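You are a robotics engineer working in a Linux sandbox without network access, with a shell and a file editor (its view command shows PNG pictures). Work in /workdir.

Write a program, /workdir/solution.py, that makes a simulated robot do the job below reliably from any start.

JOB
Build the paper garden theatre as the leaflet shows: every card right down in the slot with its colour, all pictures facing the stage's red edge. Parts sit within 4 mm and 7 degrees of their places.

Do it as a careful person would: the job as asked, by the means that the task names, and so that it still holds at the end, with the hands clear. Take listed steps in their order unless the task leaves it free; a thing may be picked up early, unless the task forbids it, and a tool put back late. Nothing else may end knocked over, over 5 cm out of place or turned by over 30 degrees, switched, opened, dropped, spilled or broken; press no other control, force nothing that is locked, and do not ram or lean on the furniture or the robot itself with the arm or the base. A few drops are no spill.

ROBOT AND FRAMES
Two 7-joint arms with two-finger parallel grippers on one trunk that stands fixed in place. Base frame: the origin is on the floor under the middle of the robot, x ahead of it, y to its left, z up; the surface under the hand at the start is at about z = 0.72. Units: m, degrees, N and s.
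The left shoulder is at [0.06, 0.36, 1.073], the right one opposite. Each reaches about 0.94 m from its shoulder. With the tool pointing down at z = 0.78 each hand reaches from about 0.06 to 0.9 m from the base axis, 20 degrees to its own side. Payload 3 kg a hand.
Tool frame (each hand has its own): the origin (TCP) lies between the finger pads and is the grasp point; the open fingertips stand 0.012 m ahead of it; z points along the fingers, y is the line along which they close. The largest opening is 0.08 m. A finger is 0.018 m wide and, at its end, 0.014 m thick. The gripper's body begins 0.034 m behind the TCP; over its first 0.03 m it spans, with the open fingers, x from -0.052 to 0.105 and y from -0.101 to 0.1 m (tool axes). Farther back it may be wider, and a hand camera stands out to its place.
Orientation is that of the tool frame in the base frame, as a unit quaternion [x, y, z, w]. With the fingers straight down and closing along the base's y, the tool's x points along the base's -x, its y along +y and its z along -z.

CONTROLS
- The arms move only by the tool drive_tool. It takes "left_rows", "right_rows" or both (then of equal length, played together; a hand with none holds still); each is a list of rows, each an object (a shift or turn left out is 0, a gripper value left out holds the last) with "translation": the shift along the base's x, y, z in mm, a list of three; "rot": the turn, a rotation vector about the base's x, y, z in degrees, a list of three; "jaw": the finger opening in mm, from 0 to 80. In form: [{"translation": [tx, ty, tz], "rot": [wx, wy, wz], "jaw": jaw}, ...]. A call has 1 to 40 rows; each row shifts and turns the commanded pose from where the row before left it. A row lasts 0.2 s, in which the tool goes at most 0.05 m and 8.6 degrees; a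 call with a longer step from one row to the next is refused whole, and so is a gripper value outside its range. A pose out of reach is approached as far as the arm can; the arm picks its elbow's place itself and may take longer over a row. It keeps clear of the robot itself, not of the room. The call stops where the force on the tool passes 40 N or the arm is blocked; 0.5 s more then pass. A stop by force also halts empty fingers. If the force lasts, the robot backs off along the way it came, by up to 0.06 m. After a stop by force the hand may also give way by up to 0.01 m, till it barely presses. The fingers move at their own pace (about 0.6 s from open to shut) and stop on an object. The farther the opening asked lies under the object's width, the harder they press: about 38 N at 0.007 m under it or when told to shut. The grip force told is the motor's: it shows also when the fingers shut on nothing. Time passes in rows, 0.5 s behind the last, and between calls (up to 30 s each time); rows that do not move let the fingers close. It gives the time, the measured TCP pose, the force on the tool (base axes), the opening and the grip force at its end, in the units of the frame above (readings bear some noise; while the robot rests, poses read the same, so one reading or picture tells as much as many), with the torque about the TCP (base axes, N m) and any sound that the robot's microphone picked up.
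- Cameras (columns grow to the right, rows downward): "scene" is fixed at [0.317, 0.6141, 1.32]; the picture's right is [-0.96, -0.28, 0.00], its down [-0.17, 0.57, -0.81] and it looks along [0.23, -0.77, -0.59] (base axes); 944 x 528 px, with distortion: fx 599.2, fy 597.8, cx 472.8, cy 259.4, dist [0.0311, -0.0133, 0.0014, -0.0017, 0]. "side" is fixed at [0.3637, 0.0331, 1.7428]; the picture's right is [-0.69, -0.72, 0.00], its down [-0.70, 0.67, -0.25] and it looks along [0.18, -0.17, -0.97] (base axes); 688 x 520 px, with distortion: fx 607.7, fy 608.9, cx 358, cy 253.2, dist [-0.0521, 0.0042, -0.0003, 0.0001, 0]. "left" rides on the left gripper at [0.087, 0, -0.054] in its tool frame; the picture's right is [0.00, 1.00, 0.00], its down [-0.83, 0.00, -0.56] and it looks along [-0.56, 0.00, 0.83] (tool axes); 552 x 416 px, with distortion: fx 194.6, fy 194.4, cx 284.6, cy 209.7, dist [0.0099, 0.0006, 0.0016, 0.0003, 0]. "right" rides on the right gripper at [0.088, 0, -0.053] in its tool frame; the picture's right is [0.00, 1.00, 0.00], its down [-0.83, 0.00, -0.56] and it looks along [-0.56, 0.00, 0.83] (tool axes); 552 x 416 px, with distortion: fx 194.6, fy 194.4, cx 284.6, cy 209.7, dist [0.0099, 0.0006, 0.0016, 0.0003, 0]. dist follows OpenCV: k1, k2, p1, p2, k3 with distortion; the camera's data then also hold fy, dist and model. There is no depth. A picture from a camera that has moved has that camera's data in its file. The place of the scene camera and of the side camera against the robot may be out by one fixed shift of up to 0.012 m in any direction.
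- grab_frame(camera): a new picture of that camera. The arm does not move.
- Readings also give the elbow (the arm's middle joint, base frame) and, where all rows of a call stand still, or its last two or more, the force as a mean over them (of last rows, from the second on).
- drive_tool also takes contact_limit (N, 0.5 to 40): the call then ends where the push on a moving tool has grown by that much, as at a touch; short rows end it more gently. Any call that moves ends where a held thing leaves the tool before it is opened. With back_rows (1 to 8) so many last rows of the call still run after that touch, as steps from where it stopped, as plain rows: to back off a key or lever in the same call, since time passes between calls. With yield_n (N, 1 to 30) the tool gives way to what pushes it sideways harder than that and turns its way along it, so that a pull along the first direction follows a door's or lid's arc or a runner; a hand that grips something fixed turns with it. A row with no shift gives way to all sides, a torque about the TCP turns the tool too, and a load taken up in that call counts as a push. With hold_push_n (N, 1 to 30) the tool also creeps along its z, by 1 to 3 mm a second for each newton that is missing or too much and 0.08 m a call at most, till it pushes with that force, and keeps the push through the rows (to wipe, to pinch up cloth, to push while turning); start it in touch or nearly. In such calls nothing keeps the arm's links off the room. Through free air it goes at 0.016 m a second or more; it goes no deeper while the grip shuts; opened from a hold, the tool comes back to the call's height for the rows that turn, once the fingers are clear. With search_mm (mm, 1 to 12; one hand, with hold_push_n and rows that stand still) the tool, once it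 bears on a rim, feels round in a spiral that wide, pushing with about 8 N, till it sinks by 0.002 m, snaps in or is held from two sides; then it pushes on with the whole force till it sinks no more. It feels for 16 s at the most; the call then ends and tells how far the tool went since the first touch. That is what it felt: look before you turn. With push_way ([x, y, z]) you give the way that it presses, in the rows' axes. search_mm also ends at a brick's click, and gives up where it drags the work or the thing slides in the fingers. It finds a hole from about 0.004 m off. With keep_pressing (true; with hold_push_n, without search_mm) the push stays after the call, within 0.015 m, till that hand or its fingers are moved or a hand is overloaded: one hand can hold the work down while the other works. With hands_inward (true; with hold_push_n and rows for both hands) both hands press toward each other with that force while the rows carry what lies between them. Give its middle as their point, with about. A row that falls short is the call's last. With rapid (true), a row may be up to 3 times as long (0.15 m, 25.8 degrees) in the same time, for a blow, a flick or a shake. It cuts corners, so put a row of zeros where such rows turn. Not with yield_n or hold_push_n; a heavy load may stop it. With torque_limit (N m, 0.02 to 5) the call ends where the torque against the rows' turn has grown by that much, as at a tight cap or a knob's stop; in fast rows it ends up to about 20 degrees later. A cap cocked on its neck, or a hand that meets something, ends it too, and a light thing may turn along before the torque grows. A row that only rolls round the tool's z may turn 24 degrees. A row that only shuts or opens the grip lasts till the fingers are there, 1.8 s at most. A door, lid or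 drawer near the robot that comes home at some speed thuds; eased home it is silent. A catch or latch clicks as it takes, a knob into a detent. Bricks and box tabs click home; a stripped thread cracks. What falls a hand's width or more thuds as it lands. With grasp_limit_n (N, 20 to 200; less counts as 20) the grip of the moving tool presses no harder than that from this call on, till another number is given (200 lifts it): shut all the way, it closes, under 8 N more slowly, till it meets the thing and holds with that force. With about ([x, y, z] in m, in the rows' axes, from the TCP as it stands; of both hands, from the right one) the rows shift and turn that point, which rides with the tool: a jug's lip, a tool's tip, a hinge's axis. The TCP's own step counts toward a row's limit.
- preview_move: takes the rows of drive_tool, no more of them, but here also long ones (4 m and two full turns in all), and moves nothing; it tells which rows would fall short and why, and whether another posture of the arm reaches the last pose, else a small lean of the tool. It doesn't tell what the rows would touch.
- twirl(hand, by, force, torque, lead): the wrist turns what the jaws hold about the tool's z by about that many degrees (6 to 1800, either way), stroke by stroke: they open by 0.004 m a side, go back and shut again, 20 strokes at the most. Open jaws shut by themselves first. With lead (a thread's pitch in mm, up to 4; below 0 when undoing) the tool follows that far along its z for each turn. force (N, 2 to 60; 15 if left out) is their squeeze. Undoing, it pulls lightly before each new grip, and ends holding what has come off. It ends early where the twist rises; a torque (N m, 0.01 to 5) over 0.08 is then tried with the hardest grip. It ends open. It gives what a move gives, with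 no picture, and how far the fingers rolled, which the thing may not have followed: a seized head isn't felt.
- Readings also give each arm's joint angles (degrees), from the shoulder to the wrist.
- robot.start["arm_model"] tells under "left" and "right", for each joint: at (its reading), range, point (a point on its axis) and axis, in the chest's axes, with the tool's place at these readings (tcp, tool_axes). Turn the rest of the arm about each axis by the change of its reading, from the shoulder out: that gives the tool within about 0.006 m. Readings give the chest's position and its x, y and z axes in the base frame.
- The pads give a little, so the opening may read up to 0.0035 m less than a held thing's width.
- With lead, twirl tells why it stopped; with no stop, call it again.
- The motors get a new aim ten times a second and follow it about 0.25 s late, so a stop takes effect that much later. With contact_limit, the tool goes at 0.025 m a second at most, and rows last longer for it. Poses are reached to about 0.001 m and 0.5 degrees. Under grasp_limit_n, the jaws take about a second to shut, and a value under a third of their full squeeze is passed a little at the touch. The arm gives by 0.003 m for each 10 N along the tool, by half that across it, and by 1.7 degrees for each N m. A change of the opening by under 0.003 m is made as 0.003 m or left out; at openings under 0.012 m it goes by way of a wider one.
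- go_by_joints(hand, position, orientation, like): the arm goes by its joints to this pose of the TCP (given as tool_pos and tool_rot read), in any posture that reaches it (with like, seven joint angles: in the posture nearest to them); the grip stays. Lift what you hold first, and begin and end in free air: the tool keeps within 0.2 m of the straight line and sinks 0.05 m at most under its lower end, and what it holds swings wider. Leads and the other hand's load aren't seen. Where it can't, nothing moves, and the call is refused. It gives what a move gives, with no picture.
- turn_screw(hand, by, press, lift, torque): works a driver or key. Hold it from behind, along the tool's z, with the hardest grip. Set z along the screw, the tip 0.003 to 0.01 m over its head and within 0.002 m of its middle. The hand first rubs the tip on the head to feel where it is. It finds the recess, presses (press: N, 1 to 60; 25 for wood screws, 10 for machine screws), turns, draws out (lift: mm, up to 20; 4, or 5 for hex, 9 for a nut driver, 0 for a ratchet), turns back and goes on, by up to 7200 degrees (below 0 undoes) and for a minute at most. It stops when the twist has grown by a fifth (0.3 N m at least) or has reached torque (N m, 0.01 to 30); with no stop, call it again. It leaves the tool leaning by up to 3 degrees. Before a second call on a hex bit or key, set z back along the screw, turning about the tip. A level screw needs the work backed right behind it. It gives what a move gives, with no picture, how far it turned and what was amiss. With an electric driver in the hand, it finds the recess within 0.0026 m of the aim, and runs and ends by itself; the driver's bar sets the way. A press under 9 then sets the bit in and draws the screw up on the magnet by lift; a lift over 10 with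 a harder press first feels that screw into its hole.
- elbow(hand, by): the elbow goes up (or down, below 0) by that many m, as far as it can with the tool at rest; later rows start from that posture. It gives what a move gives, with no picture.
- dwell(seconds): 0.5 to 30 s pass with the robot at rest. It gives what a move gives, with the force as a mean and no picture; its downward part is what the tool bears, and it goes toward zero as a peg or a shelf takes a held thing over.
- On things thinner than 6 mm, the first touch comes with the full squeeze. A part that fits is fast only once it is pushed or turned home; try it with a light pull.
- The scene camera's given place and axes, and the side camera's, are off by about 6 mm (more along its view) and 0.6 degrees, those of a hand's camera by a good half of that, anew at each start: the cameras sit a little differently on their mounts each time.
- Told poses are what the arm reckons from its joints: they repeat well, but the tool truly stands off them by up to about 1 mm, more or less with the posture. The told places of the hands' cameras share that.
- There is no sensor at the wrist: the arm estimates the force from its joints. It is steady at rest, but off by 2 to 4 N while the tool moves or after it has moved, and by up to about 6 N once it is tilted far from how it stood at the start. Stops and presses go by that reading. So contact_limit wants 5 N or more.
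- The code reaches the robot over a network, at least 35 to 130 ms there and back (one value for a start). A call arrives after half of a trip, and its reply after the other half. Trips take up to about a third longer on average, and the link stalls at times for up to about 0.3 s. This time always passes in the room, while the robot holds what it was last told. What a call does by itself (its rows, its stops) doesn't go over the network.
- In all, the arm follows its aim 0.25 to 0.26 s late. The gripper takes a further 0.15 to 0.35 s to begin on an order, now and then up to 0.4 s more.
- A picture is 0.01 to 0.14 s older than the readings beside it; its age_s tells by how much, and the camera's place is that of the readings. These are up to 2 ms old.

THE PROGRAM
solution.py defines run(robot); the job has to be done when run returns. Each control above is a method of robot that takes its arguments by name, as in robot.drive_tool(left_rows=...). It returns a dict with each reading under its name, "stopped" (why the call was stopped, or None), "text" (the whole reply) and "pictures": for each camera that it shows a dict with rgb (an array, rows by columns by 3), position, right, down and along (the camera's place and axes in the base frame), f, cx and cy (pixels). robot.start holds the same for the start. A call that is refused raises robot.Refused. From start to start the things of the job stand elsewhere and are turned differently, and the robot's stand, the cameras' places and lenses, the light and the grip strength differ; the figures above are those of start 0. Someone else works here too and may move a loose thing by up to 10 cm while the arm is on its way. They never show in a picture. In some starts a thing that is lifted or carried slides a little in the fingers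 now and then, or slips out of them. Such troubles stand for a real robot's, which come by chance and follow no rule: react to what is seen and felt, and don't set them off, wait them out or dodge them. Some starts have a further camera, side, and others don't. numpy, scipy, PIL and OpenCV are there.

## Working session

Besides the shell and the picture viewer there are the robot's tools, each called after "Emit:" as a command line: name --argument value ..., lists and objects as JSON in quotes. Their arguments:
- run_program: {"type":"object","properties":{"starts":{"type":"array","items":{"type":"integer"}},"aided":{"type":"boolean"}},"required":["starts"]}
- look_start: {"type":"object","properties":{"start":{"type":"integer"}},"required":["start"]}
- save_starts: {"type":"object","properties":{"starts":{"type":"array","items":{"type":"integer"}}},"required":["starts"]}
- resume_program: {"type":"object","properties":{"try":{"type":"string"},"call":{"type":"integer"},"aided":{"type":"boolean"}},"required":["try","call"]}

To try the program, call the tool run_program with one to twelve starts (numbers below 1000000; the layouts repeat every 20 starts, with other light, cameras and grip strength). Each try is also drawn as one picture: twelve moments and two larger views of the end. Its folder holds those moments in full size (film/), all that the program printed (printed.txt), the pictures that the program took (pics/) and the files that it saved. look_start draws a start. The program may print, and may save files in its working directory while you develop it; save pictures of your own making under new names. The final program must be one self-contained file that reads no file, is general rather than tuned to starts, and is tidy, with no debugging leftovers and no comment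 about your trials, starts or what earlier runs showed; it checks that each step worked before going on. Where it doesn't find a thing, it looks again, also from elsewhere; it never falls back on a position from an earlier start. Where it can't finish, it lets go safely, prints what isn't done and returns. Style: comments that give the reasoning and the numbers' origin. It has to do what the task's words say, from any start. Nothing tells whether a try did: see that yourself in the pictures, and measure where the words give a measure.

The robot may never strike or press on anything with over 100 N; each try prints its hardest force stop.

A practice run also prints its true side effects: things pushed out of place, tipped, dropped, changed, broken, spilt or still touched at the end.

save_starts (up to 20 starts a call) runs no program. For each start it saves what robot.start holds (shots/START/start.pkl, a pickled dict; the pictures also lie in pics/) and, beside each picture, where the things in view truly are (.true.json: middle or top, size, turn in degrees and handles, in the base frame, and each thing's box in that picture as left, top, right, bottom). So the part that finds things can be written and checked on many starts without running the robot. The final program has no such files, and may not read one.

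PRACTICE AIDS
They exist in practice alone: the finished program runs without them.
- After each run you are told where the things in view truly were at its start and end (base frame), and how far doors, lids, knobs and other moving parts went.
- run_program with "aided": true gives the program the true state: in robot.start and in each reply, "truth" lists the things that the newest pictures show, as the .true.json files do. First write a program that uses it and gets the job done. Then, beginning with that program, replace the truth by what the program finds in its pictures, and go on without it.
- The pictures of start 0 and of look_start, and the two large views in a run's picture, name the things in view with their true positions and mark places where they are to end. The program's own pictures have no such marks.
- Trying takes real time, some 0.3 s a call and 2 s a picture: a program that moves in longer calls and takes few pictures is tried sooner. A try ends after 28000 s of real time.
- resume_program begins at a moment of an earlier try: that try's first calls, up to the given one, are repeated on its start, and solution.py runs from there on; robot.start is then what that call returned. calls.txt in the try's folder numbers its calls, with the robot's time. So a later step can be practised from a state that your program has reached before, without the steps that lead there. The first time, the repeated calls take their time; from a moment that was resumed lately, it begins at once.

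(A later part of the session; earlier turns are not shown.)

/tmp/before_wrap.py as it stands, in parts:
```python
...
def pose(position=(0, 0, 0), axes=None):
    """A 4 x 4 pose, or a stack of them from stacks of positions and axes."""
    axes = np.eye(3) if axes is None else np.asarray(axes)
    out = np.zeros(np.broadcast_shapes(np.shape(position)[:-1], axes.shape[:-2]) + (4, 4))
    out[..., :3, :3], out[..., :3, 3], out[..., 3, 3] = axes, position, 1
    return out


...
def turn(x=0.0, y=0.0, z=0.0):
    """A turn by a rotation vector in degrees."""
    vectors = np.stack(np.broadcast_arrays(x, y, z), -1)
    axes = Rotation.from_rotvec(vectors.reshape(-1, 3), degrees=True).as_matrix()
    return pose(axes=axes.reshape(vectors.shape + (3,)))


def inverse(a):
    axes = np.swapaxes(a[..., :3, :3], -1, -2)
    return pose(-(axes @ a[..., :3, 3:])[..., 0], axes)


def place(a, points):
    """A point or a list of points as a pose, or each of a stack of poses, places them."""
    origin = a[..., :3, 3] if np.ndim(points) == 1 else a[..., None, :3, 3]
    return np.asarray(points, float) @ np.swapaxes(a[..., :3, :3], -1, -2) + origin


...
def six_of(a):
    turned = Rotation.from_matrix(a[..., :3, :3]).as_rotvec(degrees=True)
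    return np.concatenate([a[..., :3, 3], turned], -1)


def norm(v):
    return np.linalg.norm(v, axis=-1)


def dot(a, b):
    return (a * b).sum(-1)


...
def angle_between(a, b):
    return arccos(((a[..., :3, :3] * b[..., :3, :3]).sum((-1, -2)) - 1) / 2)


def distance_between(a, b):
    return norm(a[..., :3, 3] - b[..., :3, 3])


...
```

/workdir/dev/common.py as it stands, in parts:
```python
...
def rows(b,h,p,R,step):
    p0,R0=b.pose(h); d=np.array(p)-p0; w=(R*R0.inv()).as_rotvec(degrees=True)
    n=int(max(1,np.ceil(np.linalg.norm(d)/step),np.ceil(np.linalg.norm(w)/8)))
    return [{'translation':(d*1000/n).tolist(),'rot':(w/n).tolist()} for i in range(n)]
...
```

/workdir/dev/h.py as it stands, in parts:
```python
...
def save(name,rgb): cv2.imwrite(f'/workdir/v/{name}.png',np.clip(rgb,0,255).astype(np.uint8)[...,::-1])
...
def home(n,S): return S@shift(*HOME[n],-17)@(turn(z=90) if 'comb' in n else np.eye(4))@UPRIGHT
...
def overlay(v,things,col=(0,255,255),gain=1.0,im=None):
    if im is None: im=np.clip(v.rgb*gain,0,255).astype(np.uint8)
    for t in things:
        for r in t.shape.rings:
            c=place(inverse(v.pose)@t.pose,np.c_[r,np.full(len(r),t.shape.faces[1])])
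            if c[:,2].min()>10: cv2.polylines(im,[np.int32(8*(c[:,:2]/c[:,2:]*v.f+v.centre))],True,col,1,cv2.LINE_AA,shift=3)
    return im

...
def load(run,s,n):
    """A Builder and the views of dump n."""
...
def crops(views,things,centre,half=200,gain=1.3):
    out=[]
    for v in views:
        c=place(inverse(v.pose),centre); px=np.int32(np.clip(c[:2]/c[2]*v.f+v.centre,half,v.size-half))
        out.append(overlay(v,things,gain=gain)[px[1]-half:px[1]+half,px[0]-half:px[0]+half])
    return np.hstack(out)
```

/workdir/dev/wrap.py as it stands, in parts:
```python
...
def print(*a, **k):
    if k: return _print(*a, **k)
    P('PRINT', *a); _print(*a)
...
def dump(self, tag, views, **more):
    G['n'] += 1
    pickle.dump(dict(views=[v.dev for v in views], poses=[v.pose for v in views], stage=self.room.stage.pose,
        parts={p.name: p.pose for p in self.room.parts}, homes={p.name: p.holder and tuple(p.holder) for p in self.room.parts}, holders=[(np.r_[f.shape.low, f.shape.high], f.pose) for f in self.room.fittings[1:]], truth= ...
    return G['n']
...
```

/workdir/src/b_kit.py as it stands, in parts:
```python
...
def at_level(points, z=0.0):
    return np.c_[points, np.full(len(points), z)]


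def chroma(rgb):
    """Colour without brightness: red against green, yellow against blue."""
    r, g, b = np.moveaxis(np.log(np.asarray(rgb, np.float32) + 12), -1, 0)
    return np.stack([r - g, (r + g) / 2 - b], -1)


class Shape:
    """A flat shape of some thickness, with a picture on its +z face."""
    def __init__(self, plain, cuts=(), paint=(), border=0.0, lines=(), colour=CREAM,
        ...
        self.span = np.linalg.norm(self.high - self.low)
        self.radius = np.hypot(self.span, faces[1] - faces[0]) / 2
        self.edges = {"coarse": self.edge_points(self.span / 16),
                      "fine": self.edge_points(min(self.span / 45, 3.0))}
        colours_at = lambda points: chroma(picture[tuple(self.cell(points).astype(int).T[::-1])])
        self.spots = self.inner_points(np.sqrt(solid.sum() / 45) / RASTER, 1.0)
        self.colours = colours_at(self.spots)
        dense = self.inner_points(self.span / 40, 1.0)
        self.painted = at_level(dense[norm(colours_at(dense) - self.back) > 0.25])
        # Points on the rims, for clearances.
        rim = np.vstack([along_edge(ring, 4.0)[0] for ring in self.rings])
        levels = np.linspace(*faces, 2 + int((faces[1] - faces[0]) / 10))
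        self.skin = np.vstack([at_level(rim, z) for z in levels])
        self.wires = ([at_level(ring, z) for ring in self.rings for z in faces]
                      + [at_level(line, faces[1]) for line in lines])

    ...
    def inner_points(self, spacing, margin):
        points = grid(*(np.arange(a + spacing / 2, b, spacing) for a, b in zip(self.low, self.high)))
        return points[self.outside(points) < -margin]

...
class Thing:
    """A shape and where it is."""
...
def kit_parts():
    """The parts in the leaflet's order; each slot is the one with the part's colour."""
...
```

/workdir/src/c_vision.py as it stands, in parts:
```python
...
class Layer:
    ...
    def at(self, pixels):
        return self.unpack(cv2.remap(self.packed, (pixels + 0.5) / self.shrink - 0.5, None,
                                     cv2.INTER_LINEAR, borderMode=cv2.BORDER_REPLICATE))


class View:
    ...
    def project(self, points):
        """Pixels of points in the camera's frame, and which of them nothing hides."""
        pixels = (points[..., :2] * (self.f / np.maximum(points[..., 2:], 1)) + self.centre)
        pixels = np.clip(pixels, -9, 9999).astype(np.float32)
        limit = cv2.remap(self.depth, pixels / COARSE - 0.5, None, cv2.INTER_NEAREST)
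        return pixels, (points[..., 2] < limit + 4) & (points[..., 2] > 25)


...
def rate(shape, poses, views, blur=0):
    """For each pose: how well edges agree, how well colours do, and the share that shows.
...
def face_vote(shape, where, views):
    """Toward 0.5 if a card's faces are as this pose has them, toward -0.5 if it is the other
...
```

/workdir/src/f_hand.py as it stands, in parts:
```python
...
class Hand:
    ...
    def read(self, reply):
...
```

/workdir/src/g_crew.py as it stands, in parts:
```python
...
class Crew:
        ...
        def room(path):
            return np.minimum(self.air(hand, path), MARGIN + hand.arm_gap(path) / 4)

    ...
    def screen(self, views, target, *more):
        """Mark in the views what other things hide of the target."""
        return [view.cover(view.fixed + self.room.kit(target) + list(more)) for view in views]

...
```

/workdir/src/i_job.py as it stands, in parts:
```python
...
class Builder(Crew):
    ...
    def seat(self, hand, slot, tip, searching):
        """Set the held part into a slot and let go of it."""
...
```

Emit:
run_program --starts '[306,313,318,322,335,347]'

```text
start 306: the program ran to its end; ended at 1172 s after 722 calls; force stops 0; side effects: none; picture: runs/029_start306/film.png
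truly, at the start (base frame, m): card rose middle [0.515, -0.31, 0.756], turned -90.0 degrees; card tulip middle [0.515, -0.378, 0.757], turned -90.0 degrees; card daisy middle [0.515, -0.446, 0.757], turned -90.0 degrees; card lupin middle [0.515, -0.514, 0.758], turned -90.0 degrees; card toadstool middle [0.59, -0.31, 0.75], turned -90.0 degrees; card bird middle [0.59, -0.378, 0.753], turned -90.0 degrees; card butterfly middle [0.59, -0.446, 0.756], turned -90.0 degrees; card watering can middle [0.59, -0.514, 0.747], turned -90.0 degrees; card clipped tree middle [0.665, -0.31, 0.758], turned -90.0 degrees; card gate middle [0.665, -0.378, 0.749], turned -90.0 degrees; card backdrop middle [0.742, 0.03, 0.782], turned -90.0 degrees; card arch middle [0.568, 0.03, 0.782], turned -90.0 degrees; card arch middle [0.684, 0.03, 0.782], turned -90.0 degrees; card arch middle [0.51, 0.03, 0.782], turned -90.0 degrees; card arch middle [0.626, 0.03, 0.782], turned -90.0 degrees; card comb middle [0.63, 0.145, 0.742], turned 0.0 degrees
truly, at the end (base frame, m): card rose middle [0.615, -0.212, 0.76], turned -90.0 degrees; card tulip middle [0.645, -0.207, 0.761], turned -90.0 degrees; card daisy middle [0.645, -0.135, 0.761], turned -90.0 degrees; card toadstool middle [0.582, -0.125, 0.754], turned -90.0 degrees; card bird middle [0.705, -0.187, 0.757], turned -90.0 degrees; card butterfly middle [0.675, -0.197, 0.76], turned -90.0 degrees; card watering can middle [0.582, -0.221, 0.751], turned -90.0 degrees; card clipped tree middle [0.705, -0.154, 0.762], turned -90.0 degrees; card gate middle [0.615, -0.171, 0.753], turned -90.0 degrees; card backdrop middle [0.72, -0.171, 0.786], turned -90.0 degrees; card arch middle [0.69, -0.171, 0.786], turned -90.0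 degrees; card arch middle [0.66, -0.171, 0.786], turned -90.0 degrees; card arch middle [0.63, -0.171, 0.786], turned -90.0 degrees; card arch middle [0.6, -0.171, 0.786], turned -90.0 degrees; card comb middle [0.659, -0.115, 0.839], turned 0.0 degrees; card comb middle [0.66, -0.227, 0.839], turned 0.0 degrees
the right comb is 1.3 mm and 6.3 degrees off; looking again
The theatre is built.

start 313: the program ran to its end; ended at 1824 s after 1014 calls; force stops 0; side effects: none; picture: runs/029_start313/film.png
truly, at the start (base frame, m): card rose middle [0.615, -0.16, 0.756], turned -90.0 degrees; card tulip middle [0.615, -0.228, 0.757], turned -90.0 degrees; card daisy middle [0.615, -0.296, 0.757], turned -90.0 degrees; card lupin middle [0.615, -0.364, 0.758], turned -90.0 degrees; card toadstool middle [0.69, -0.16, 0.75], turned -90.0 degrees; card bird middle [0.69, -0.228, 0.753], turned -90.0 degrees; card butterfly middle [0.69, -0.296, 0.756], turned -90.0 degrees; card watering can middle [0.69, -0.364, 0.747], turned -90.0 degrees; card clipped tree middle [0.765, -0.16, 0.758], turned -90.0 degrees; card gate middle [0.765, -0.228, 0.749], turned -90.0 degrees; card backdrop middle [0.842, 0.18, 0.782], turned -90.0 degrees; card arch middle [0.668, 0.18, 0.782], turned -90.0 degrees; card arch middle [0.784, 0.18, 0.782], turned -90.0 degrees; card arch middle [0.61, 0.18, 0.782], turned -90.0 degrees; card arch middle [0.726, 0.18, 0.782], turned -90.0 degrees; card comb middle [0.73, 0.295, 0.742], turned 0.0 degrees
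truly, at the end (base frame, m): card rose middle [0.715, -0.061, 0.76], turned -90.0 degrees; card tulip middle [0.745, -0.056, 0.761], turned -90.0 degrees; card daisy middle [0.745, 0.016, 0.761], turned -90.0 degrees; card lupin middle [0.775, 0.007, 0.762], turned -90.0 degrees; card toadstool middle [0.682, 0.025, 0.754], turned -90.0 degrees; card bird middle [0.805, -0.037, 0.757], turned -90.0 degrees; card butterfly middle [0.775, -0.046, 0.76], turned -90.0 degrees; card watering can middle [0.682, -0.07, 0.751], turned -90.0 degrees; card clipped tree middle [0.805, -0.003, 0.762], turned -90.0 degrees; card gate middle [0.715, -0.02, 0.753], turned -90.0 degrees; card backdrop middle [0.82, -0.02, 0.786], turned -90.0 degrees; card arch middle [0.79, -0.02, 0.786], turned -90.0 degrees; card arch middle [0.76, -0.02, 0.786], turned -90.0 degrees; card arch middle [0.73, -0.02, 0.786], turned -90.0 degrees; card arch middle [0.7, -0.02, 0.786], turned -90.0 degrees; card comb middle [0.76, -0.076, 0.839], turned 0.0 degrees
the green arch doesn't go into its slot; looking again
the purple arch is 6.5 mm and 0.0 degrees off; looking again
the right comb doesn't go into its slot; looking again
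the stage doesn't show where it was; looking again
the left comb is 4.1 mm and 0.0 degrees off; looking again
The theatre is built.

start 318: the program ran to its end; ended at 1324 s after 795 calls; force stops 0; side effects: none; picture: runs/029_start318/film.png
truly, at the start (base frame, m): card rose middle [0.615, -0.21, 0.756], turned -90.0 degrees; card tulip middle [0.615, -0.278, 0.757], turned -90.0 degrees; card daisy middle [0.615, -0.346, 0.757], turned -90.0 degrees; card lupin middle [0.615, -0.414, 0.758], turned -90.0 degrees; card toadstool middle [0.69, -0.21, 0.75], turned -90.0 degrees; card bird middle [0.69, -0.278, 0.753], turned -90.0 degrees; card butterfly middle [0.69, -0.346, 0.756], turned -90.0 degrees; card watering can middle [0.69, -0.414, 0.747], turned -90.0 degrees; card clipped tree middle [0.765, -0.21, 0.758], turned -90.0 degrees; card gate middle [0.765, -0.278, 0.749], turned -90.0 degrees; card backdrop middle [0.842, 0.13, 0.782], turned -90.0 degrees; card arch middle [0.668, 0.13, 0.782], turned -90.0 degrees; card arch middle [0.784, 0.13, 0.782], turned -90.0 degrees; card arch middle [0.61, 0.13, 0.782], turned -90.0 degrees; card arch middle [0.726, 0.13, 0.782], turned -90.0 degrees; card comb middle [0.73, 0.245, 0.742], turned 0.0 degrees
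truly, at the end (base frame, m): card rose middle [0.715, -0.112, 0.76], turned -90.0 degrees; card tulip middle [0.745, -0.106, 0.761], turned -90.0 degrees; card daisy middle [0.745, -0.034, 0.761], turned -90.0 degrees; card lupin middle [0.775, -0.044, 0.762], turned -90.0 degrees; card toadstool middle [0.682, -0.026, 0.754], turned -90.0 degrees; card bird middle [0.805, -0.088, 0.757], turned -90.0 degrees; card butterfly middle [0.775, -0.097, 0.76], turned -90.0 degrees; card watering can middle [0.682, -0.121, 0.751], turned -90.0 degrees; card clipped tree middle [0.805, -0.055, 0.762], turned -90.0 degrees; card gate middle [0.715, -0.071, 0.753], turned -90.0 degrees; card backdrop middle [0.82, -0.071, 0.786], turned -90.0 degrees; card arch middle [0.79, -0.071, 0.786], turned -90.0 degrees; card arch middle [0.76, -0.071, 0.786], turned -90.0 degrees; card arch middle [0.73, -0.071, 0.786], turned -90.0 degrees; card arch middle [0.7, -0.071, 0.786], turned -90.0 degrees; card comb middle [0.76, -0.126, 0.839], turned 0.0 degrees
the pink arch doesn't go into its slot; looking again
The theatre is built.

start 322: the program ran to its end; ended at 1315 s after 770 calls; force stops 0; side effects: none; picture: runs/029_start322/film.png
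truly, at the start (base frame, m): card rose middle [0.565, -0.36, 0.756], turned -90.0 degrees; card tulip middle [0.565, -0.428, 0.757], turned -90.0 degrees; card daisy middle [0.565, -0.496, 0.757], turned -90.0 degrees; card lupin middle [0.565, -0.564, 0.758], turned -90.0 degrees; card toadstool middle [0.64, -0.36, 0.75], turned -90.0 degrees; card bird middle [0.64, -0.428, 0.753], turned -90.0 degrees; card butterfly middle [0.64, -0.496, 0.756], turned -90.0 degrees; card watering can middle [0.64, -0.564, 0.747], turned -90.0 degrees; card clipped tree middle [0.715, -0.36, 0.758], turned -90.0 degrees; card gate middle [0.715, -0.428, 0.749], turned -90.0 degrees; card backdrop middle [0.792, -0.02, 0.782], turned -90.0 degrees; card arch middle [0.618, -0.02, 0.782], turned -90.0 degrees; card arch middle [0.734, -0.02, 0.782], turned -90.0 degrees; card arch middle [0.56, -0.02, 0.782], turned -90.0 degrees; card arch middle [0.676, -0.02, 0.782], turned -90.0 degrees; card comb middle [0.68, 0.095, 0.742], turned 0.0 degrees
truly, at the end (base frame, m): card rose middle [0.665, -0.261, 0.76], turned -90.0 degrees; card tulip middle [0.695, -0.257, 0.761], turned -90.0 degrees; card daisy middle [0.695, -0.184, 0.761], turned -90.0 degrees; card lupin middle [0.725, -0.193, 0.762], turned -90.0 degrees; card toadstool middle [0.632, -0.175, 0.754], turned -90.0 degrees; card bird middle [0.755, -0.237, 0.757], turned -90.0 degrees; card butterfly middle [0.726, -0.247, 0.76], turned -90.0 degrees; card watering can middle [0.633, -0.271, 0.751], turned -90.0 degrees; card clipped tree middle [0.755, -0.204, 0.762], turned -90.0 degrees; card gate middle [0.665, -0.221, 0.753], turned -90.0 degrees; card backdrop middle [0.771, -0.22, 0.786], turned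 -90.0 degrees; card arch middle [0.741, -0.22, 0.786], turned -90.0 degrees; card arch middle [0.711, -0.22, 0.786], turned -90.0 degrees; card arch middle [0.681, -0.22, 0.786], turned -90.0 degrees; card arch middle [0.65, -0.22, 0.786], turned -90.0 degrees; card comb middle [0.711, -0.276, 0.839], turned 0.0 degrees
the sign slipped out of the right hand; looking again
The theatre is built.

start 335: the program ran to its end; ended at 2159 s after 1300 calls; force stops 0; side effects: none; picture: runs/029_start335/film.png
truly, at the start (base frame, m): card rose middle [0.465, -0.36, 0.756], turned -90.0 degrees; card tulip middle [0.465, -0.428, 0.757], turned -90.0 degrees; card daisy middle [0.465, -0.496, 0.757], turned -90.0 degrees; card lupin middle [0.465, -0.564, 0.758], turned -90.0 degrees; card toadstool middle [0.54, -0.36, 0.75], turned -90.0 degrees; card bird middle [0.54, -0.428, 0.753], turned -90.0 degrees; card butterfly middle [0.54, -0.496, 0.756], turned -90.0 degrees; card watering can middle [0.54, -0.564, 0.747], turned -90.0 degrees; card clipped tree middle [0.615, -0.36, 0.758], turned -90.0 degrees; card gate middle [0.615, -0.428, 0.749], turned -90.0 degrees; card backdrop middle [0.692, -0.02, 0.782], turned -90.0 degrees; card arch middle [0.518, -0.02, 0.782], turned -90.0 degrees; card arch middle [0.634, -0.02, 0.782], turned -90.0 degrees; card arch middle [0.46, -0.02, 0.782], turned -90.0 degrees; card arch middle [0.576, -0.02, 0.782], turned -90.0 degrees; card comb middle [0.58, 0.095, 0.742], turned 0.0 degrees
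truly, at the end (base frame, m): card rose middle [0.565, -0.262, 0.76], turned -90.0 degrees; card tulip middle [0.595, -0.257, 0.761], turned -90.0 degrees; card daisy middle [0.595, -0.184, 0.761], turned -90.0 degrees; card lupin middle [0.625, -0.193, 0.762], turned -90.0 degrees; card toadstool middle [0.532, -0.176, 0.754], turned -90.0 degrees; card bird middle [0.655, -0.237, 0.757], turned -90.0 degrees; card butterfly middle [0.625, -0.246, 0.76], turned -90.0 degrees; card watering can middle [0.532, -0.271, 0.751], turned -90.0 degrees; card clipped tree middle [0.655, -0.205, 0.762], turned -90.0 degrees; card gate middle [0.565, -0.221, 0.753], turned -90.0 degrees; card backdrop middle [0.67, -0.22, 0.786], turned -90.0 degrees; card arch middle [0.64, -0.22, 0.786], turned -90.0 degrees; card arch middle [0.61, -0.22, 0.786], turned -90.0 degrees; card arch middle [0.58, -0.22, 0.786], turned -90.0 degrees; card arch middle [0.55, -0.221, 0.786], turned -90.0 degrees; card comb middle [0.61, -0.276, 0.839], turned 1.0 degrees
the lupin doesn't go into its slot; looking again
the lupin doesn't go into its slot; looking again
the lupin doesn't go into its slot; looking again
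the lupin doesn't go into its slot; looking again
the lupin doesn't go into its slot; looking again
the lupin doesn't go into its slot; looking again
the right comb doesn't go into its slot; looking again
the left comb slipped out of the right hand; looking again
the stage doesn't show where it was; looking again
The theatre is built.

start 347: the program ran to its end; ended at 2001 s after 983 calls; force stops 0; side effects: none; picture: runs/029_start347/film.png
truly, at the start (base frame, m): card rose middle [0.415, -0.26, 0.756], turned -90.0 degrees; card tulip middle [0.415, -0.328, 0.757], turned -90.0 degrees; card daisy middle [0.415, -0.396, 0.757], turned -90.0 degrees; card lupin middle [0.415, -0.464, 0.758], turned -90.0 degrees; card toadstool middle [0.49, -0.26, 0.75], turned -90.0 degrees; card bird middle [0.49, -0.328, 0.753], turned -90.0 degrees; card butterfly middle [0.49, -0.396, 0.756], turned -90.0 degrees; card watering can middle [0.49, -0.464, 0.747], turned -90.0 degrees; card clipped tree middle [0.565, -0.26, 0.758], turned -90.0 degrees; card gate middle [0.565, -0.328, 0.749], turned -90.0 degrees; card backdrop middle [0.642, 0.08, 0.782], turned -90.0 degrees; card arch middle [0.468, 0.08, 0.782], turned -90.0 degrees; card arch middle [0.584, 0.08, 0.782], turned -90.0 degrees; card arch middle [0.41, 0.08, 0.782], turned -90.0 degrees; card arch middle [0.526, 0.08, 0.782], turned -90.0 degrees; card comb middle [0.53, 0.195, 0.742], turned 0.0 degrees
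truly, at the end (base frame, m): card rose middle [0.414, -0.26, 0.756], turned -90.0 degrees; card tulip middle [0.414, -0.328, 0.757], turned -90.0 degrees; card daisy middle [0.414, -0.396, 0.757], turned -90.0 degrees; card lupin middle [0.414, -0.464, 0.758], turned -90.0 degrees; card toadstool middle [0.489, -0.26, 0.75], turned -90.0 degrees; card bird middle [0.605, -0.137, 0.757], turned -90.0 degrees; card butterfly middle [0.575, -0.146, 0.76], turned -90.0 degrees; card watering can middle [0.489, -0.464, 0.747], turned -90.0 degrees; card clipped tree middle [0.604, -0.104, 0.762], turned -90.0 degrees; card gate middle [0.564, -0.328, 0.749], turned -90.0 degrees; card backdrop middle [0.642, 0.08, 0.782], turned -90.0 degrees; card arch middle [0.468, 0.08, 0.782], turned -90.0 degrees; card arch middle [0.584, 0.08, 0.782], turned -90.0 degrees; card arch middle [0.41, 0.08, 0.782], turned -90.0 degrees; card arch middle [0.526, 0.08, 0.782], turned -90.0 degrees; card comb middle [0.53, 0.195, 0.742], turned 0.0 degrees
the lupin is not where it was; looking again
the lupin is not to be found; looking again
the lupin is not where it was; looking again
the lupin is not where it was; looking again
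the lupin is not where it was; looking again
the lupin is not where it was; looking again
the lupin is not where it was; looking again
the lupin is not where it was; looking again
the lupin is not where it was; looking again
the lupin is not where it was; looking again
the lupin is not where it was; looking again
Not done: lupin, tulip, daisy, watering can, toadstool, rose, gate, backdrop, green arch, yellow arch, purple arch, pink arch, right comb, left comb, sign
```

```bash
cd /workdir && python3 dev/dig.py 29 | cut -c1-460; grep -n "lupin" runs/029_start347/log.txt | cut -c1-230 | head -30
```

```text
== 9_start306
  HOME right comb None : Rr3 took s0 @643<right comb is 1.3 mm and 6.3 degrees off> Rr3
  END 631 MB 240 cpu @722<The theatre is built.>
== 9_start313
  HOME green arch None : Rl3 Rl3 took s10 @513<green arch doesn't go into its slot> Rl3 s13 s13 s13 s0
  HOME purple arch None : Rl3 Rl3 took s1 @634<purple arch is 6.5 mm and 0.0 degrees off> Rr3
  HOME right comb None : Rl3 Rl3 took s6 s7 s7 s6 s6 s6 s6 s6 s6 @727<right comb doesn't go into its slot> @749UNWT Rl3>r3>l3 took took s16 s16 s16 s16 s16 s16 s2
  HOME left comb None : Rl3 Rl3 took noreg @887<stage doesn't show where it was> @897UNWT Rl3>r3>l3 took took s1 @968<left comb is 4.1 mm and 0.0 degrees off> Rl3
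  END 567 MB 289 cpu @1014<The theatre is built.>
== 9_start318
  HOME pink arch None : Rl3 Rl3 took s14 @661<pink arch doesn't go into its slot> Rl3 s0
  END 710 MB 256 cpu @795<The theatre is built.>
== 9_start322
  HOME bird None : @139UNWT Rr3 Rr3 took s0
  HOME right comb None : Rr3 Rr3 took s9 s9 s8 s3 s0
  HOME sign None : Rr3 Rr3 took @706STOP:slip @706<slip> Rr3 took s0
  END 586 MB 262 cpu @770<The theatre is built.>
== 9_start335
  HOME bird None : @122UNWT Rr3 took s1
  HOME lupin None : Rr3 Rr3 took s14 @261<lupin doesn't go into its slot> Rr3 s10 s10 s9 s9 s9 s9 s9 @329<lupin doesn't go into its slot> @344UNWT Rr3 s10 s10 s10 s10 s10 s10 s10 @406<lupin doesn't go into its slot> @420UNWT Rr3 s10 s10 s10 s10 s10 s10 s10 @482<lupin doesn't go into its slot> Rr3 s11 s11 s11 s10 s10 s11 s10 @549<lupin doesn't go into its slot> Rr3 s10 s10 s10 s10 s10 s10 s10 @618<lupin doesn't go into its slot> Rr3>l3>r
  HOME right comb None : Rr3 took s10 s6 s6 s6 s6 s6 s6 s6 s6 @1091<right comb doesn't go into its slot> Rr3 s1
  HOME left comb None : Rr3 took @1155STOP:slip @1155<slip> Rr3 took noreg @1205<stage doesn't show where it was> @1221UNWT Rr3 noreg s1
  END 592 MB 332 cpu @1300<The theatre is built.>
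== 9_start347
  HOME bird None : @106UNWT Rr3 took s1
  END 636 MB 817 cpu Rr3 @239<lupin is not where it was> @617<lupin is not to be found> @657UNWT Rr3 @674<lupin is not where it was> Rr3 @711<lupin is not where it was> Rr3 @749<lupin is not where it was> Rr3 @786<lupin i
11:[113 194s 388r] standing 6 10 [('bird', [-69.0, -207.0]), ('tree', [6.0, -140.0]), ('butte', [-69.0, -275.0]), ('lupin', [-144.0, -343.0]), ('tulip', [-144.0, -207.0]), ('daisy', [-144.0, -275.0]), ('water', [-70.0, -343.0]), (
12:[118 232s 409r]   measure 7 lupin [-0.1 -1.5 -0.3  0.  -0.2 -0. ] e0.66 c0.37 v1.00 [0.84, 0.69] 
48:[230 392s 712r] route lupin right(0,58) z[ 0. -1.  0.] w3 k0 T0 29 blockers [] 1cpu
50:[239 405s 723r]   measure 30 lupin NONE e0.06 c0.26 v0.88 [0.19, 0.18] 
51:[239 405s 723r] PRINT the lupin is not where it was; looking again
53:[261 441s 781r]   spot 32 lupin [0.64, 0.64, 0.63, 0.63, 0.63] 
54:[265 472s 802r]   measure 33 lupin NONE e0.58 c0.29 v0.66 [0.45, 0.34, 0.67, 0.58, 0.53, 0.57, 0.66, 0.53] 
55:[269 478s 809r]   measure 34 lupin NONE e0.08 c0.26 v0.87 [0.12, -0.08, 0.05, 0.32, 0.69, 0.06, -0.09, 0.18, 0.07, 0.04] 
56:[273 484s 817r]   measure 35 lupin NONE e0.06 c0.23 v0.87 [0.09, 0.01, 0.01, 0.32, 0.65, 0.12, 0.05, 0.17, 0.08, 0.03, 0.08, 0.08] 
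57:[277 491s 827r]   measure 36 lupin NONE e0.09 c0.36 v0.93 [0.28, -0.01, 0.2, 0.24, 0.35, 0.28, 0.31, 0.12, 0.11, 0.09, 0.09, 0.2, 0.19, 0.2] 
59:[303 531s 944r]   spot 37 lupin [0.64, 0.64, 0.64, 0.64, 0.64] 
60:[308 566s 970r]   measure 38 lupin NONE e0.61 c0.29 v0.59 [0.46, 0.32, 0.68, 0.56, 0.52, 0.57, 0.69, 0.57, 0.44, 0.51, 0.51, 0.6, 0.0, 0.18, 0.36, 0.51, 0.75, 0.69, 0.16, 0.49, 0.62, 0.63] 
61:[325 596s 1027r]   spot 39 lupin [0.71, 0.71, 0.71, 0.7, 0.7] 
62:[329 628s 1047r]   measure 40 lupin NONE e0.58 c0.31 v0.69 [0.55, 0.39, 0.6, 0.77, 0.66, 0.35, 0.43, 0.48] 
64:[350 662s 1093r]   spot 41 lupin [0.13, 0.37, 0.36, 0.2, 0.35] 
65:[355 689s 1110r]   measure 42 lupin NONE e0.35 c-0.02 v0.62 [0.25, 0.31, 0.35, 0.28, 0.25, 0.15, 0.13, 0.27] 
66:[360 696s 1118r]   measure 43 lupin NONE e0.27 c-0.03 v0.66 [0.19, 0.25, 0.38, 0.3, 0.22, 0.09, 0.12, 0.14, 0.13, 0.21] 
68:[376 721s 1157r]   spot 44 lupin [0.33, 0.32, 0.32, 0.32, 0.31] 
69:[381 748s 1173r]   measure 45 lupin NONE e0.08 c-0.19 v0.67 [0.08, -0.04, 0.0, 0.55, 0.42, 0.02, -0.27, -0.26] 
70:[388 759s 1183r]   measure 46 lupin NONE e0.12 c-0.30 v0.70 [0.25, 0.06, -0.01, 0.37, 0.32, 0.27, 0.22, 0.22, -0.34, -0.29] 
72:[403 781s 1220r]   spot 47 lupin [0.22, 0.5, 0.49, 0.47, 0.47] 
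74:[408 808s 1237r]   measure 48 lupin NONE e0.23 c0.46 v0.44 [0.6, 0.36, 0.52, 0.14, 0.05, 0.15, 0.22, 0.19] 
75:[414 816s 1246r]   measure 49 lupin NONE e0.16 c0.43 v0.58 [0.57, 0.4, 0.47, 0.14, 0.03, 0.17, 0.29, 0.24, 0.3, 0.19] 
76:[418 822s 1254r]   measure 50 lupin NONE e0.24 c0.46 v0.41 [0.27, 0.38, 0.63, 0.27, 0.2, 0.2, 0.5, 0.28, 0.38, 0.23, 0.2, 0.42] 
77:[423 829s 1262r]   measure 51 lupin NONE e0.14 c0.42 v0.56 [0.41, 0.34, 0.58, 0.2, 0.19, 0.21, 0.34, 0.33, 0.4, 0.29, 0.17, 0.23, 0.21, 0.27] 
78:[440 853s 1302r]   spot 52 lupin [0.41, 0.39, 0.39, 0.38, 0.38] 
79:[444 878s 1317r]   measure 53 lupin NONE e0.36 c0.48 v0.38 [0.55, 0.39, 0.18, 0.5, 0.69, 0.47, 0.42, 0.58] 
80:[460 902s 1358r]   spot 54 lupin [0.34, 0.36, 0.37, 0.36, 0.35] 
81:[465 930s 1377r]   measure 55 lupin NONE e0.19 c0.28 v0.59 [0.28, 0.52, 0.32, 0.5, 0.24, 0.26, 0.35, -0.13] 
82:[471 937s 1385r]   measure 56 lupin NONE e0.18 c0.23 v0.48 [0.28, 0.4, 0.46, 0.32, 0.2, 0.22, 0.42, -0.14, 0.41, -0.09] 
```

View /workdir/runs/029_start347/film.png

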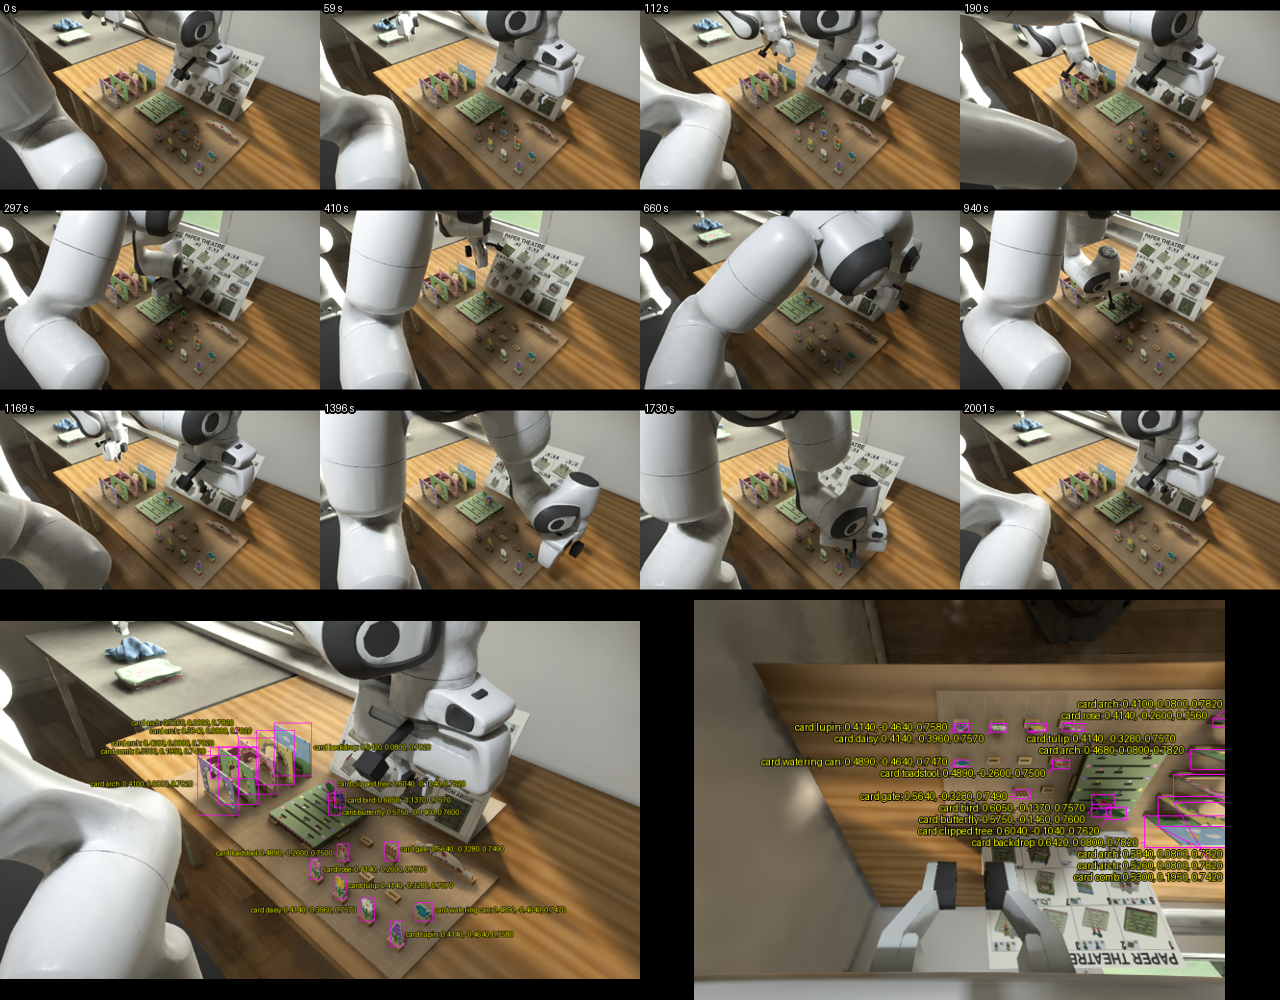

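```bash
cd /workdir && cat > /tmp/q1.py <<'E'
exec(open('/workdir/dev/h.py').read())
B,views,part,D=load(29,347,30)
g=D['guess']; print(six_of(g), six_of(home('lupin',B.room.stage.pose)))
for v in views: print(v.n, six_of(v.tool), place(inverse(g),v.pose[:3,3]))
save('a',np.hstack([overlay(v,[Thing('x',part.shape,g)],gain=1.4) for v in views])[::2,::2] if 0 else crops(views,[Thing('x',part.shape,g)],place(g,part.shape.middle),half=250,gain=1.5))
vs=B.screen(views,part)
print(rate(part.shape,g[None],vs), face_vote(part.shape,g,vs))
E
python3 /tmp/q1.py; sed -n '48,53p' runs/029_start347/log.txt | cut -c1-200; grep "measure.*lupin" runs/029_start347/log.txt | tail -22 | cut -c1-150
```

```text
[ 414.59 -462.41  726.45   69.15  -69.48  -69.45] [ 413.36 -463.42  726.98   69.15  -69.47  -69.45]
73 [ 479.7  -429.    789.6  -126.5   127.57    0.  ] [ 54.49 115.62 -64.99]
74 [ 407.   -382.9   823.7  -167.02   44.56   29.12] [-30.33 117.37 -79.87]
(array([0.06], dtype=float32), array([0.26], dtype=float32), array([0.88], dtype=float32)) -0.25540403143221624
[230 392s 712r] route lupin right(0,58) z[ 0. -1.  0.] w3 k0 T0 29 blockers [] 1cpu
[237 403s 720r]   elbow right [ 167.1 -508.9 1342.8] [ 188.  -425.  1365.9] [-46.6, 12.9, 35.7, 151.9, -9.9, 26.9, -120.2]
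[239 405s 723r]   measure 30 lupin NONE e0.06 c0.26 v0.88 [0.19, 0.18] 
[239 405s 723r] PRINT the lupin is not where it was; looking again
[244 412s 731r]   register 31 True [559.72, -120.27, 743.97, -0.01, 0.01, -0.28] [-0.1, -0.2, 0.1, 0.0, 0.0, -0.0] e0.76
[261 441s 781r]   spot 32 lupin [0.64, 0.64, 0.63, 0.63, 0.63] 
[563 1105s 1570r]   measure 66 lupin NONE e0.36 c0.45 v0.40 [0.22, 0.44, 0.09, 0.0, 0.01, 0.32, 0.34, 0.16, 0.32, 0.37] 
[567 1111s 1578r]   measure 67 lupin NONE e0.29 c0.43 v0.33 [0.36, 0.49, 0.24, 0.0, 0.0, 0.27, 0.33, 0.36, 0.08, 0.17, 0.08, 0.18] 
[571 1117s 1587r]   measure 68 lupin NONE e0.24 c0.36 v0.30 [0.27, 0.51, 0.11, 0.0, 0.0, 0.26, 0.29, 0.28, 0.12, 0.11, 0.09, 0.11, 0.15, 0.14] 
[617 1219s 1696r]   measure 71 lupin NONE e0.24 c0.15 v1.00 [0.15, 0.42, 0.46, 0.16, 0.0, 0.36, 0.39, -0.04] 
[664 1315s 1785r]   measure 74 lupin [ 0.3 -0.8  0.1 -0.2  0.2 -0.2] e0.65 c0.44 v0.65 [0.73, 0.2, 0.7, 0.77, 0.39, 0.59, 0.65, 0.81] 
[674 1332s 1798r]   measure 76 lupin NONE e0.31 c0.22 v0.88 [0.49, 0.3] 
[702 1398s 1871r]   measure 79 lupin [ 1.  -0.7 -0.7  0.3  0.2  0.8] e0.61 c0.36 v0.62 [0.4, 0.31, 0.7, 0.64, 0.32, 0.47, 0.63, 0.85] 
[711 1414s 1883r]   measure 81 lupin NONE e0.33 c0.23 v0.88 [0.5, 0.33] 
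[740 1479s 1951r]   measure 84 lupin [ 2.3 -0.6 -1.3  1.   0.4  2.2] e0.60 c0.36 v0.61 [0.33, 0.29, 0.67, 0.68, 0.36, 0.46, 0.69, 0.8] 
[749 1495s 1963r]   measure 86 lupin NONE e0.37 c0.24 v0.88 [0.51, 0.42] 
[777 1560s 2035r]   measure 89 lupin [ 0.1 -1.3 -0.3 -0.   1.  -0.5] e0.59 c0.36 v0.61 [0.38, 0.32, 0.66, 0.62, 0.33, 0.42, 0.66, 0.81] 
[786 1576s 2047r]   measure 91 lupin NONE e0.32 c0.24 v0.88 [0.49, 0.35] 
[814 1642s 2115r]   measure 94 lupin [ 1.9 -0.7 -0.7  0.5  0.9  1.9] e0.61 c0.38 v0.63 [0.42, 0.28, 0.72, 0.65, 0.42, 0.48, 0.67, 0.79] 
[823 1658s 2127r]   measure 96 lupin NONE e0.29 c0.27 v0.88 [0.48, 0.34] 
[851 1722s 2195r]   measure 99 lupin [ 0.2 -0.4 -0.5  0.2  1.7 -0.1] e0.62 c0.39 v0.63 [0.41, 0.36, 0.71, 0.64, 0.47, 0.47, 0.67, 0.82] 
[860 1738s 2206r]   measure 101 lupin NONE e0.30 c0.30 v0.88 [0.5, 0.35] 
[888 1803s 2273r]   measure 104 lupin [ 1.  -0.5 -0.  -0.4  1.5  0.5] e0.62 c0.39 v0.62 [0.37, 0.33, 0.69, 0.65, 0.5, 0.45, 0.68, 0.82] 
[897 1819s 2285r]   measure 106 lupin NONE e0.34 c0.29 v0.88 [0.46, 0.45] 
[925 1885s 2349r]   measure 109 lupin [-0.  -0.7 -0.1 -0.2 -0.2 -0.5] e0.60 c0.40 v0.63 [0.37, 0.32, 0.69, 0.65, 0.44, 0.46, 0.64, 0.84] 
[934 1900s 2359r]   measure 111 lupin NONE e0.28 c0.31 v0.88 [0.49, 0.34] 
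[963 1968s 2423r]   measure 114 lupin [-0.2 -0.3 -0.4 -0.1  2.1 -0.7] e0.61 c0.41 v0.63 [0.4, 0.31, 0.68, 0.65, 0.51, 0.46, 0.66, 0.82] 
[973 1984s 2434r]   measure 116 lupin NONE e0.27 c0.32 v0.88 [0.48, 0.32] 
```

View /workdir/v/a.png

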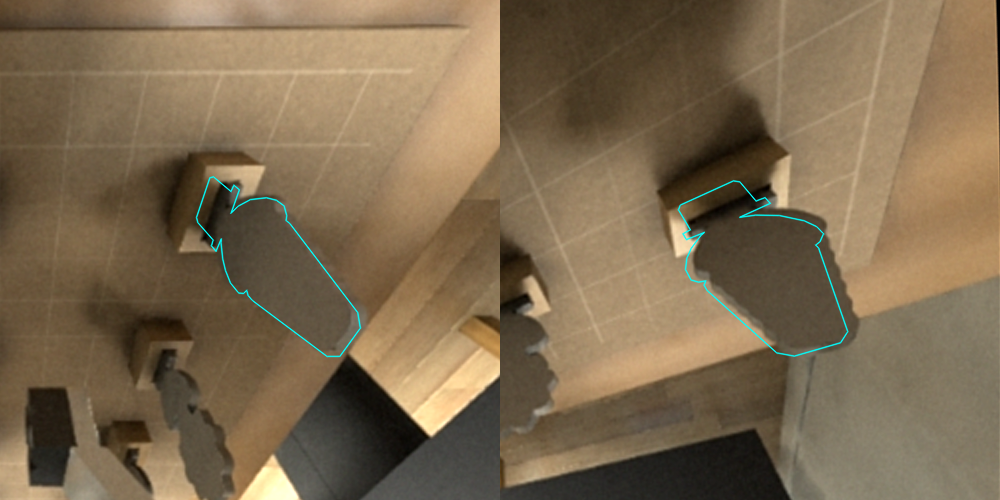

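```bash
cd /workdir && nproc && cat > dev/t38.py <<'E'
# per view: chroma at painted points for cards that sit in their holder or seat (true face known)
exec(open('/workdir/dev/h.py').read())
from multiprocessing import Pool
def job(a):
    run,s,n=a
    D=pickle.load(open(glob.glob(f'/workdir/runs/{run:03d}_start{s}/m{n:03d}_*.pkl')[0],'rb'))
    if 'comb' in D['part'] or len(D['views'])>3: return None
    w=D['out'] if D['out'] is not None else D['guess']
    P={p.name:p for p in PARTS}[D['part']]
    for there in (home(D['part'],D['stage']),D['stage']@P.seat.pose):
        for flip in (0,180):
            x=w@turn(y=flip)
            if distance_between(x,there)<4 and angle_between(x,there)<5:
                B,views,part,D=load(run,s,n); views=B.screen(views,part); sh=part.shape; rows=[]
                dense=at_level(sh.inner_points(sh.span/40,1.0))
                for v in views:
                    own=inverse(v.pose)@x; px,shows=v.project(place(own,dense)[None]); m=place(own,sh.middle)
                    rows.append(((v.chroma.at(px)-v.white)[0].astype(np.float16),shows[0],dot(own[:3,2],m)/norm(m)**3))
                return a,part.name,flip,rows,face_vote(sh,x,views)
PARTS=kit_parts()
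jobs=[]
for d in sorted(glob.glob('/workdir/runs/02[3-9]_*')):
    run,s=int(d.split('/')[-1][:3]),int(d.split('start')[-1])
    jobs+=[(run,s,int(f.split('/m')[-1][:3])) for f in sorted(glob.glob(d+'/m*_measure.pkl'))]
with Pool(os.cpu_count()) as p: res=[r for r in p.map(job,jobs,8) if r]
pickle.dump(res,open('/tmp/t38.pkl','wb')); print(len(jobs),len(res))
v=np.array([r[4] for r in res]); print(np.percentile(v,[0,0.5,1,2,5,50]))
for r in sorted(res,key=lambda r:r[4])[:14]: print(r[0],r[1],r[2],round(r[4],2),[round(x[2]*1e4,2) for x in r[3]])
E
OMP_NUM_THREADS=1 timeout 560 python3 dev/t38.py
```

```text
2
2358 1417
[-0.48 -0.26 -0.05 -0.01  0.05  0.43]
(29, 347, 86) lupin 0 -0.48 [np.float64(0.38), np.float64(0.46)]
(29, 347, 91) lupin 0 -0.48 [np.float64(0.39), np.float64(0.47)]
(29, 347, 81) lupin 0 -0.47 [np.float64(0.38), np.float64(0.45)]
(29, 347, 76) lupin 0 -0.47 [np.float64(0.38), np.float64(0.46)]
(29, 347, 96) lupin 0 -0.42 [np.float64(0.39), np.float64(0.47)]
(29, 347, 101) lupin 0 -0.4 [np.float64(0.38), np.float64(0.46)]
(29, 347, 106) lupin 0 -0.37 [np.float64(0.4), np.float64(0.46)]
(29, 347, 116) lupin 0 -0.26 [np.float64(0.38), np.float64(0.46)]
(29, 347, 30) lupin 0 -0.26 [np.float64(0.38), np.float64(0.45)]
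(29, 347, 111) lupin 0 -0.24 [np.float64(0.37), np.float64(0.46)]
(26, 163, 149) yellow arch 0 -0.17 [np.float64(-0.17), np.float64(0.12)]
(25, 148, 41) daisy 0 -0.07 [np.float64(0.33), np.float64(-0.3)]
(25, 148, 43) daisy 0 -0.07 [np.float64(0.33), np.float64(-0.3), np.float64(0.01)]
(24, 131, 41) lupin 0 -0.06 [np.float64(-0.5), np.float64(0.51)]
```

```bash
cd /workdir && cat > dev/t39.py <<'E'
exec(open('/workdir/dev/h.py').read())
res=pickle.load(open('/tmp/t38.pkl','rb'))
_init=Shape.__init__
import collections
# front colours at the dense points
src=open('/workdir/src/b_kit.py').read()
if 'self.inks' not in src:
    exec(src.replace("        self.painted =","        self.dense=colours_at(dense)\n        self.painted ="))
P={p.name:p.shape for p in kit_parts()}
back=collections.defaultdict(list); front=collections.defaultdict(list)
for a,name,flip,rows,old in res:
    sh=P[name]; d=sh.dense-sh.back; pa=norm(d)>0.25
    for seen,shows,area in rows:
        if abs(area)<1e-5 or (shows&pa).sum()<20: continue
        s=seen.astype(float)[shows]-sh.back; dd=d[shows]
        c=dd-dd.mean(0); var=(c*c).sum()/len(c)
        k=(c*s).sum()/max((c*c).sum(),1e-9)
        m=dd.mean(0); 
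        (back if area>0 else front)[name].append((*s.mean(0),k,s.mean(0)@m/(m@m),var**.5))
for name in P:
    if name in front:
        f,b=np.array(front[name]),np.array(back[name] or [[np.nan]*5])
        q=lambda x:np.percentile(x,[1,50,99])
        print(f'{name:12s} sd{np.median(f[:,4]):.2f} F{len(f):3d} slope',q(f[:,2]),'mean',q(f[:,3]),f'B{len(b):3d} slope',q(b[:,2]),'mean',q(b[:,3]))
b=np.vstack([np.array(x) for x in back.values() if x]); print(b[:,:2].mean(0),np.cov(b[:,:2].T)**.5, np.percentile(b[:,:2],[0,1,99,100],axis=0))
E
python3 dev/t39.py
```

```text
bird         sd0.59 F 94 slope [0.28 0.67 0.75] mean [0.25 0.58 1.05] B 78 slope [-0.04  0.    0.03] mean [-0.4  -0.18 -0.04]
tree         sd0.49 F 98 slope [0.36 0.76 0.88] mean [0.75 1.01 1.14] B 72 slope [-0.06 -0.01  0.02] mean [-0.02  0.04  0.16]
butterfly    sd0.62 F107 slope [0.52 0.66 0.8 ] mean [0.86 1.03 1.3 ] B 61 slope [-0.03  0.02  0.04] mean [0.04 0.17 0.41]
lupin        sd0.46 F 94 slope [0.53 0.65 0.79] mean [0.17 0.62 1.36] B 92 slope [-0.05  0.    0.02] mean [-1.78 -0.52 -0.13]
tulip        sd0.56 F 92 slope [0.59 0.81 0.93] mean [0.85 1.03 1.28] B 82 slope [-0.02  0.02  0.07] mean [0.02 0.1  0.23]
daisy        sd0.36 F123 slope [0.28 0.61 0.74] mean [0.52 0.78 1.16] B 77 slope [-0.01  0.    0.02] mean [-0.12 -0.02  0.38]
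watering can sd0.38 F 77 slope [0.44 0.61 0.83] mean [0.6  0.83 1.08] B 75 slope [-0.04 -0.01  0.05] mean [-0.21 -0.11  0.  ]
toadstool    sd0.43 F 81 slope [0.46 0.59 0.75] mean [0.99 1.16 1.45] B 85 slope [-0.04  0.01  0.04] mean [-0.01  0.17  0.32]
rose         sd0.41 F106 slope [0.59 0.76 0.84] mean [0.79 2.23 4.31] B 70 slope [-0.02  0.    0.02] mean [0.1  1.21 2.56]
gate         sd0.21 F102 slope [0.15 0.41 0.62] mean [0.75 1.01 1.32] B 76 slope [-0.18 -0.02  0.06] mean [0.   0.18 0.32]
backdrop     sd0.27 F 67 slope [0.46 0.61 0.72] mean [0.24 0.52 0.85] B 78 slope [-0.02  0.02  0.11] mean [-0.24 -0.07  0.33]
green arch   sd0.00 F 79 slope [-37781.75  13368.89  51292.15] mean [0.67 0.74 0.86] B 25 slope [-24704.13  -2895.86  15801.25] mean [-0.1  -0.05  0.04]
yellow arch  sd0.00 F 71 slope [-251287.5  -187501.79 -117354.43] mean [0.53 0.81 1.02] B 60 slope [-50838.03   3988.65  21345.74] mean [-0.12 -0.01  0.32]
purple arch  sd0.00 F 88 slope [17486.06 38976.03 52980.04] mean [0.15 0.34 0.46] B 59 slope [-22679.75   4957.58  14526.69] mean [-0.26  0.04  0.15]
pink arch    sd0.00 F 99 slope [24090.94 34638.9  42378.  ] mean [0.65 0.87 1.05] B 63 slope [-3561.82  1163.61  3831.4 ] mean [-0.08  0.03  0.11]
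sign         sd0.17 F153 slope [0.04 0.79 1.06] mean [-0.31  2.23  3.47] B 10 slope [-0.    0.    0.08] mean [0.08 1.14 3.07]
[0.04 0.05] [[0.03 0.04]
 [0.04 0.05]] [[-0.06 -0.11]
 [-0.03 -0.06]
 [ 0.11  0.18]
 [ 0.22  0.39]]
```

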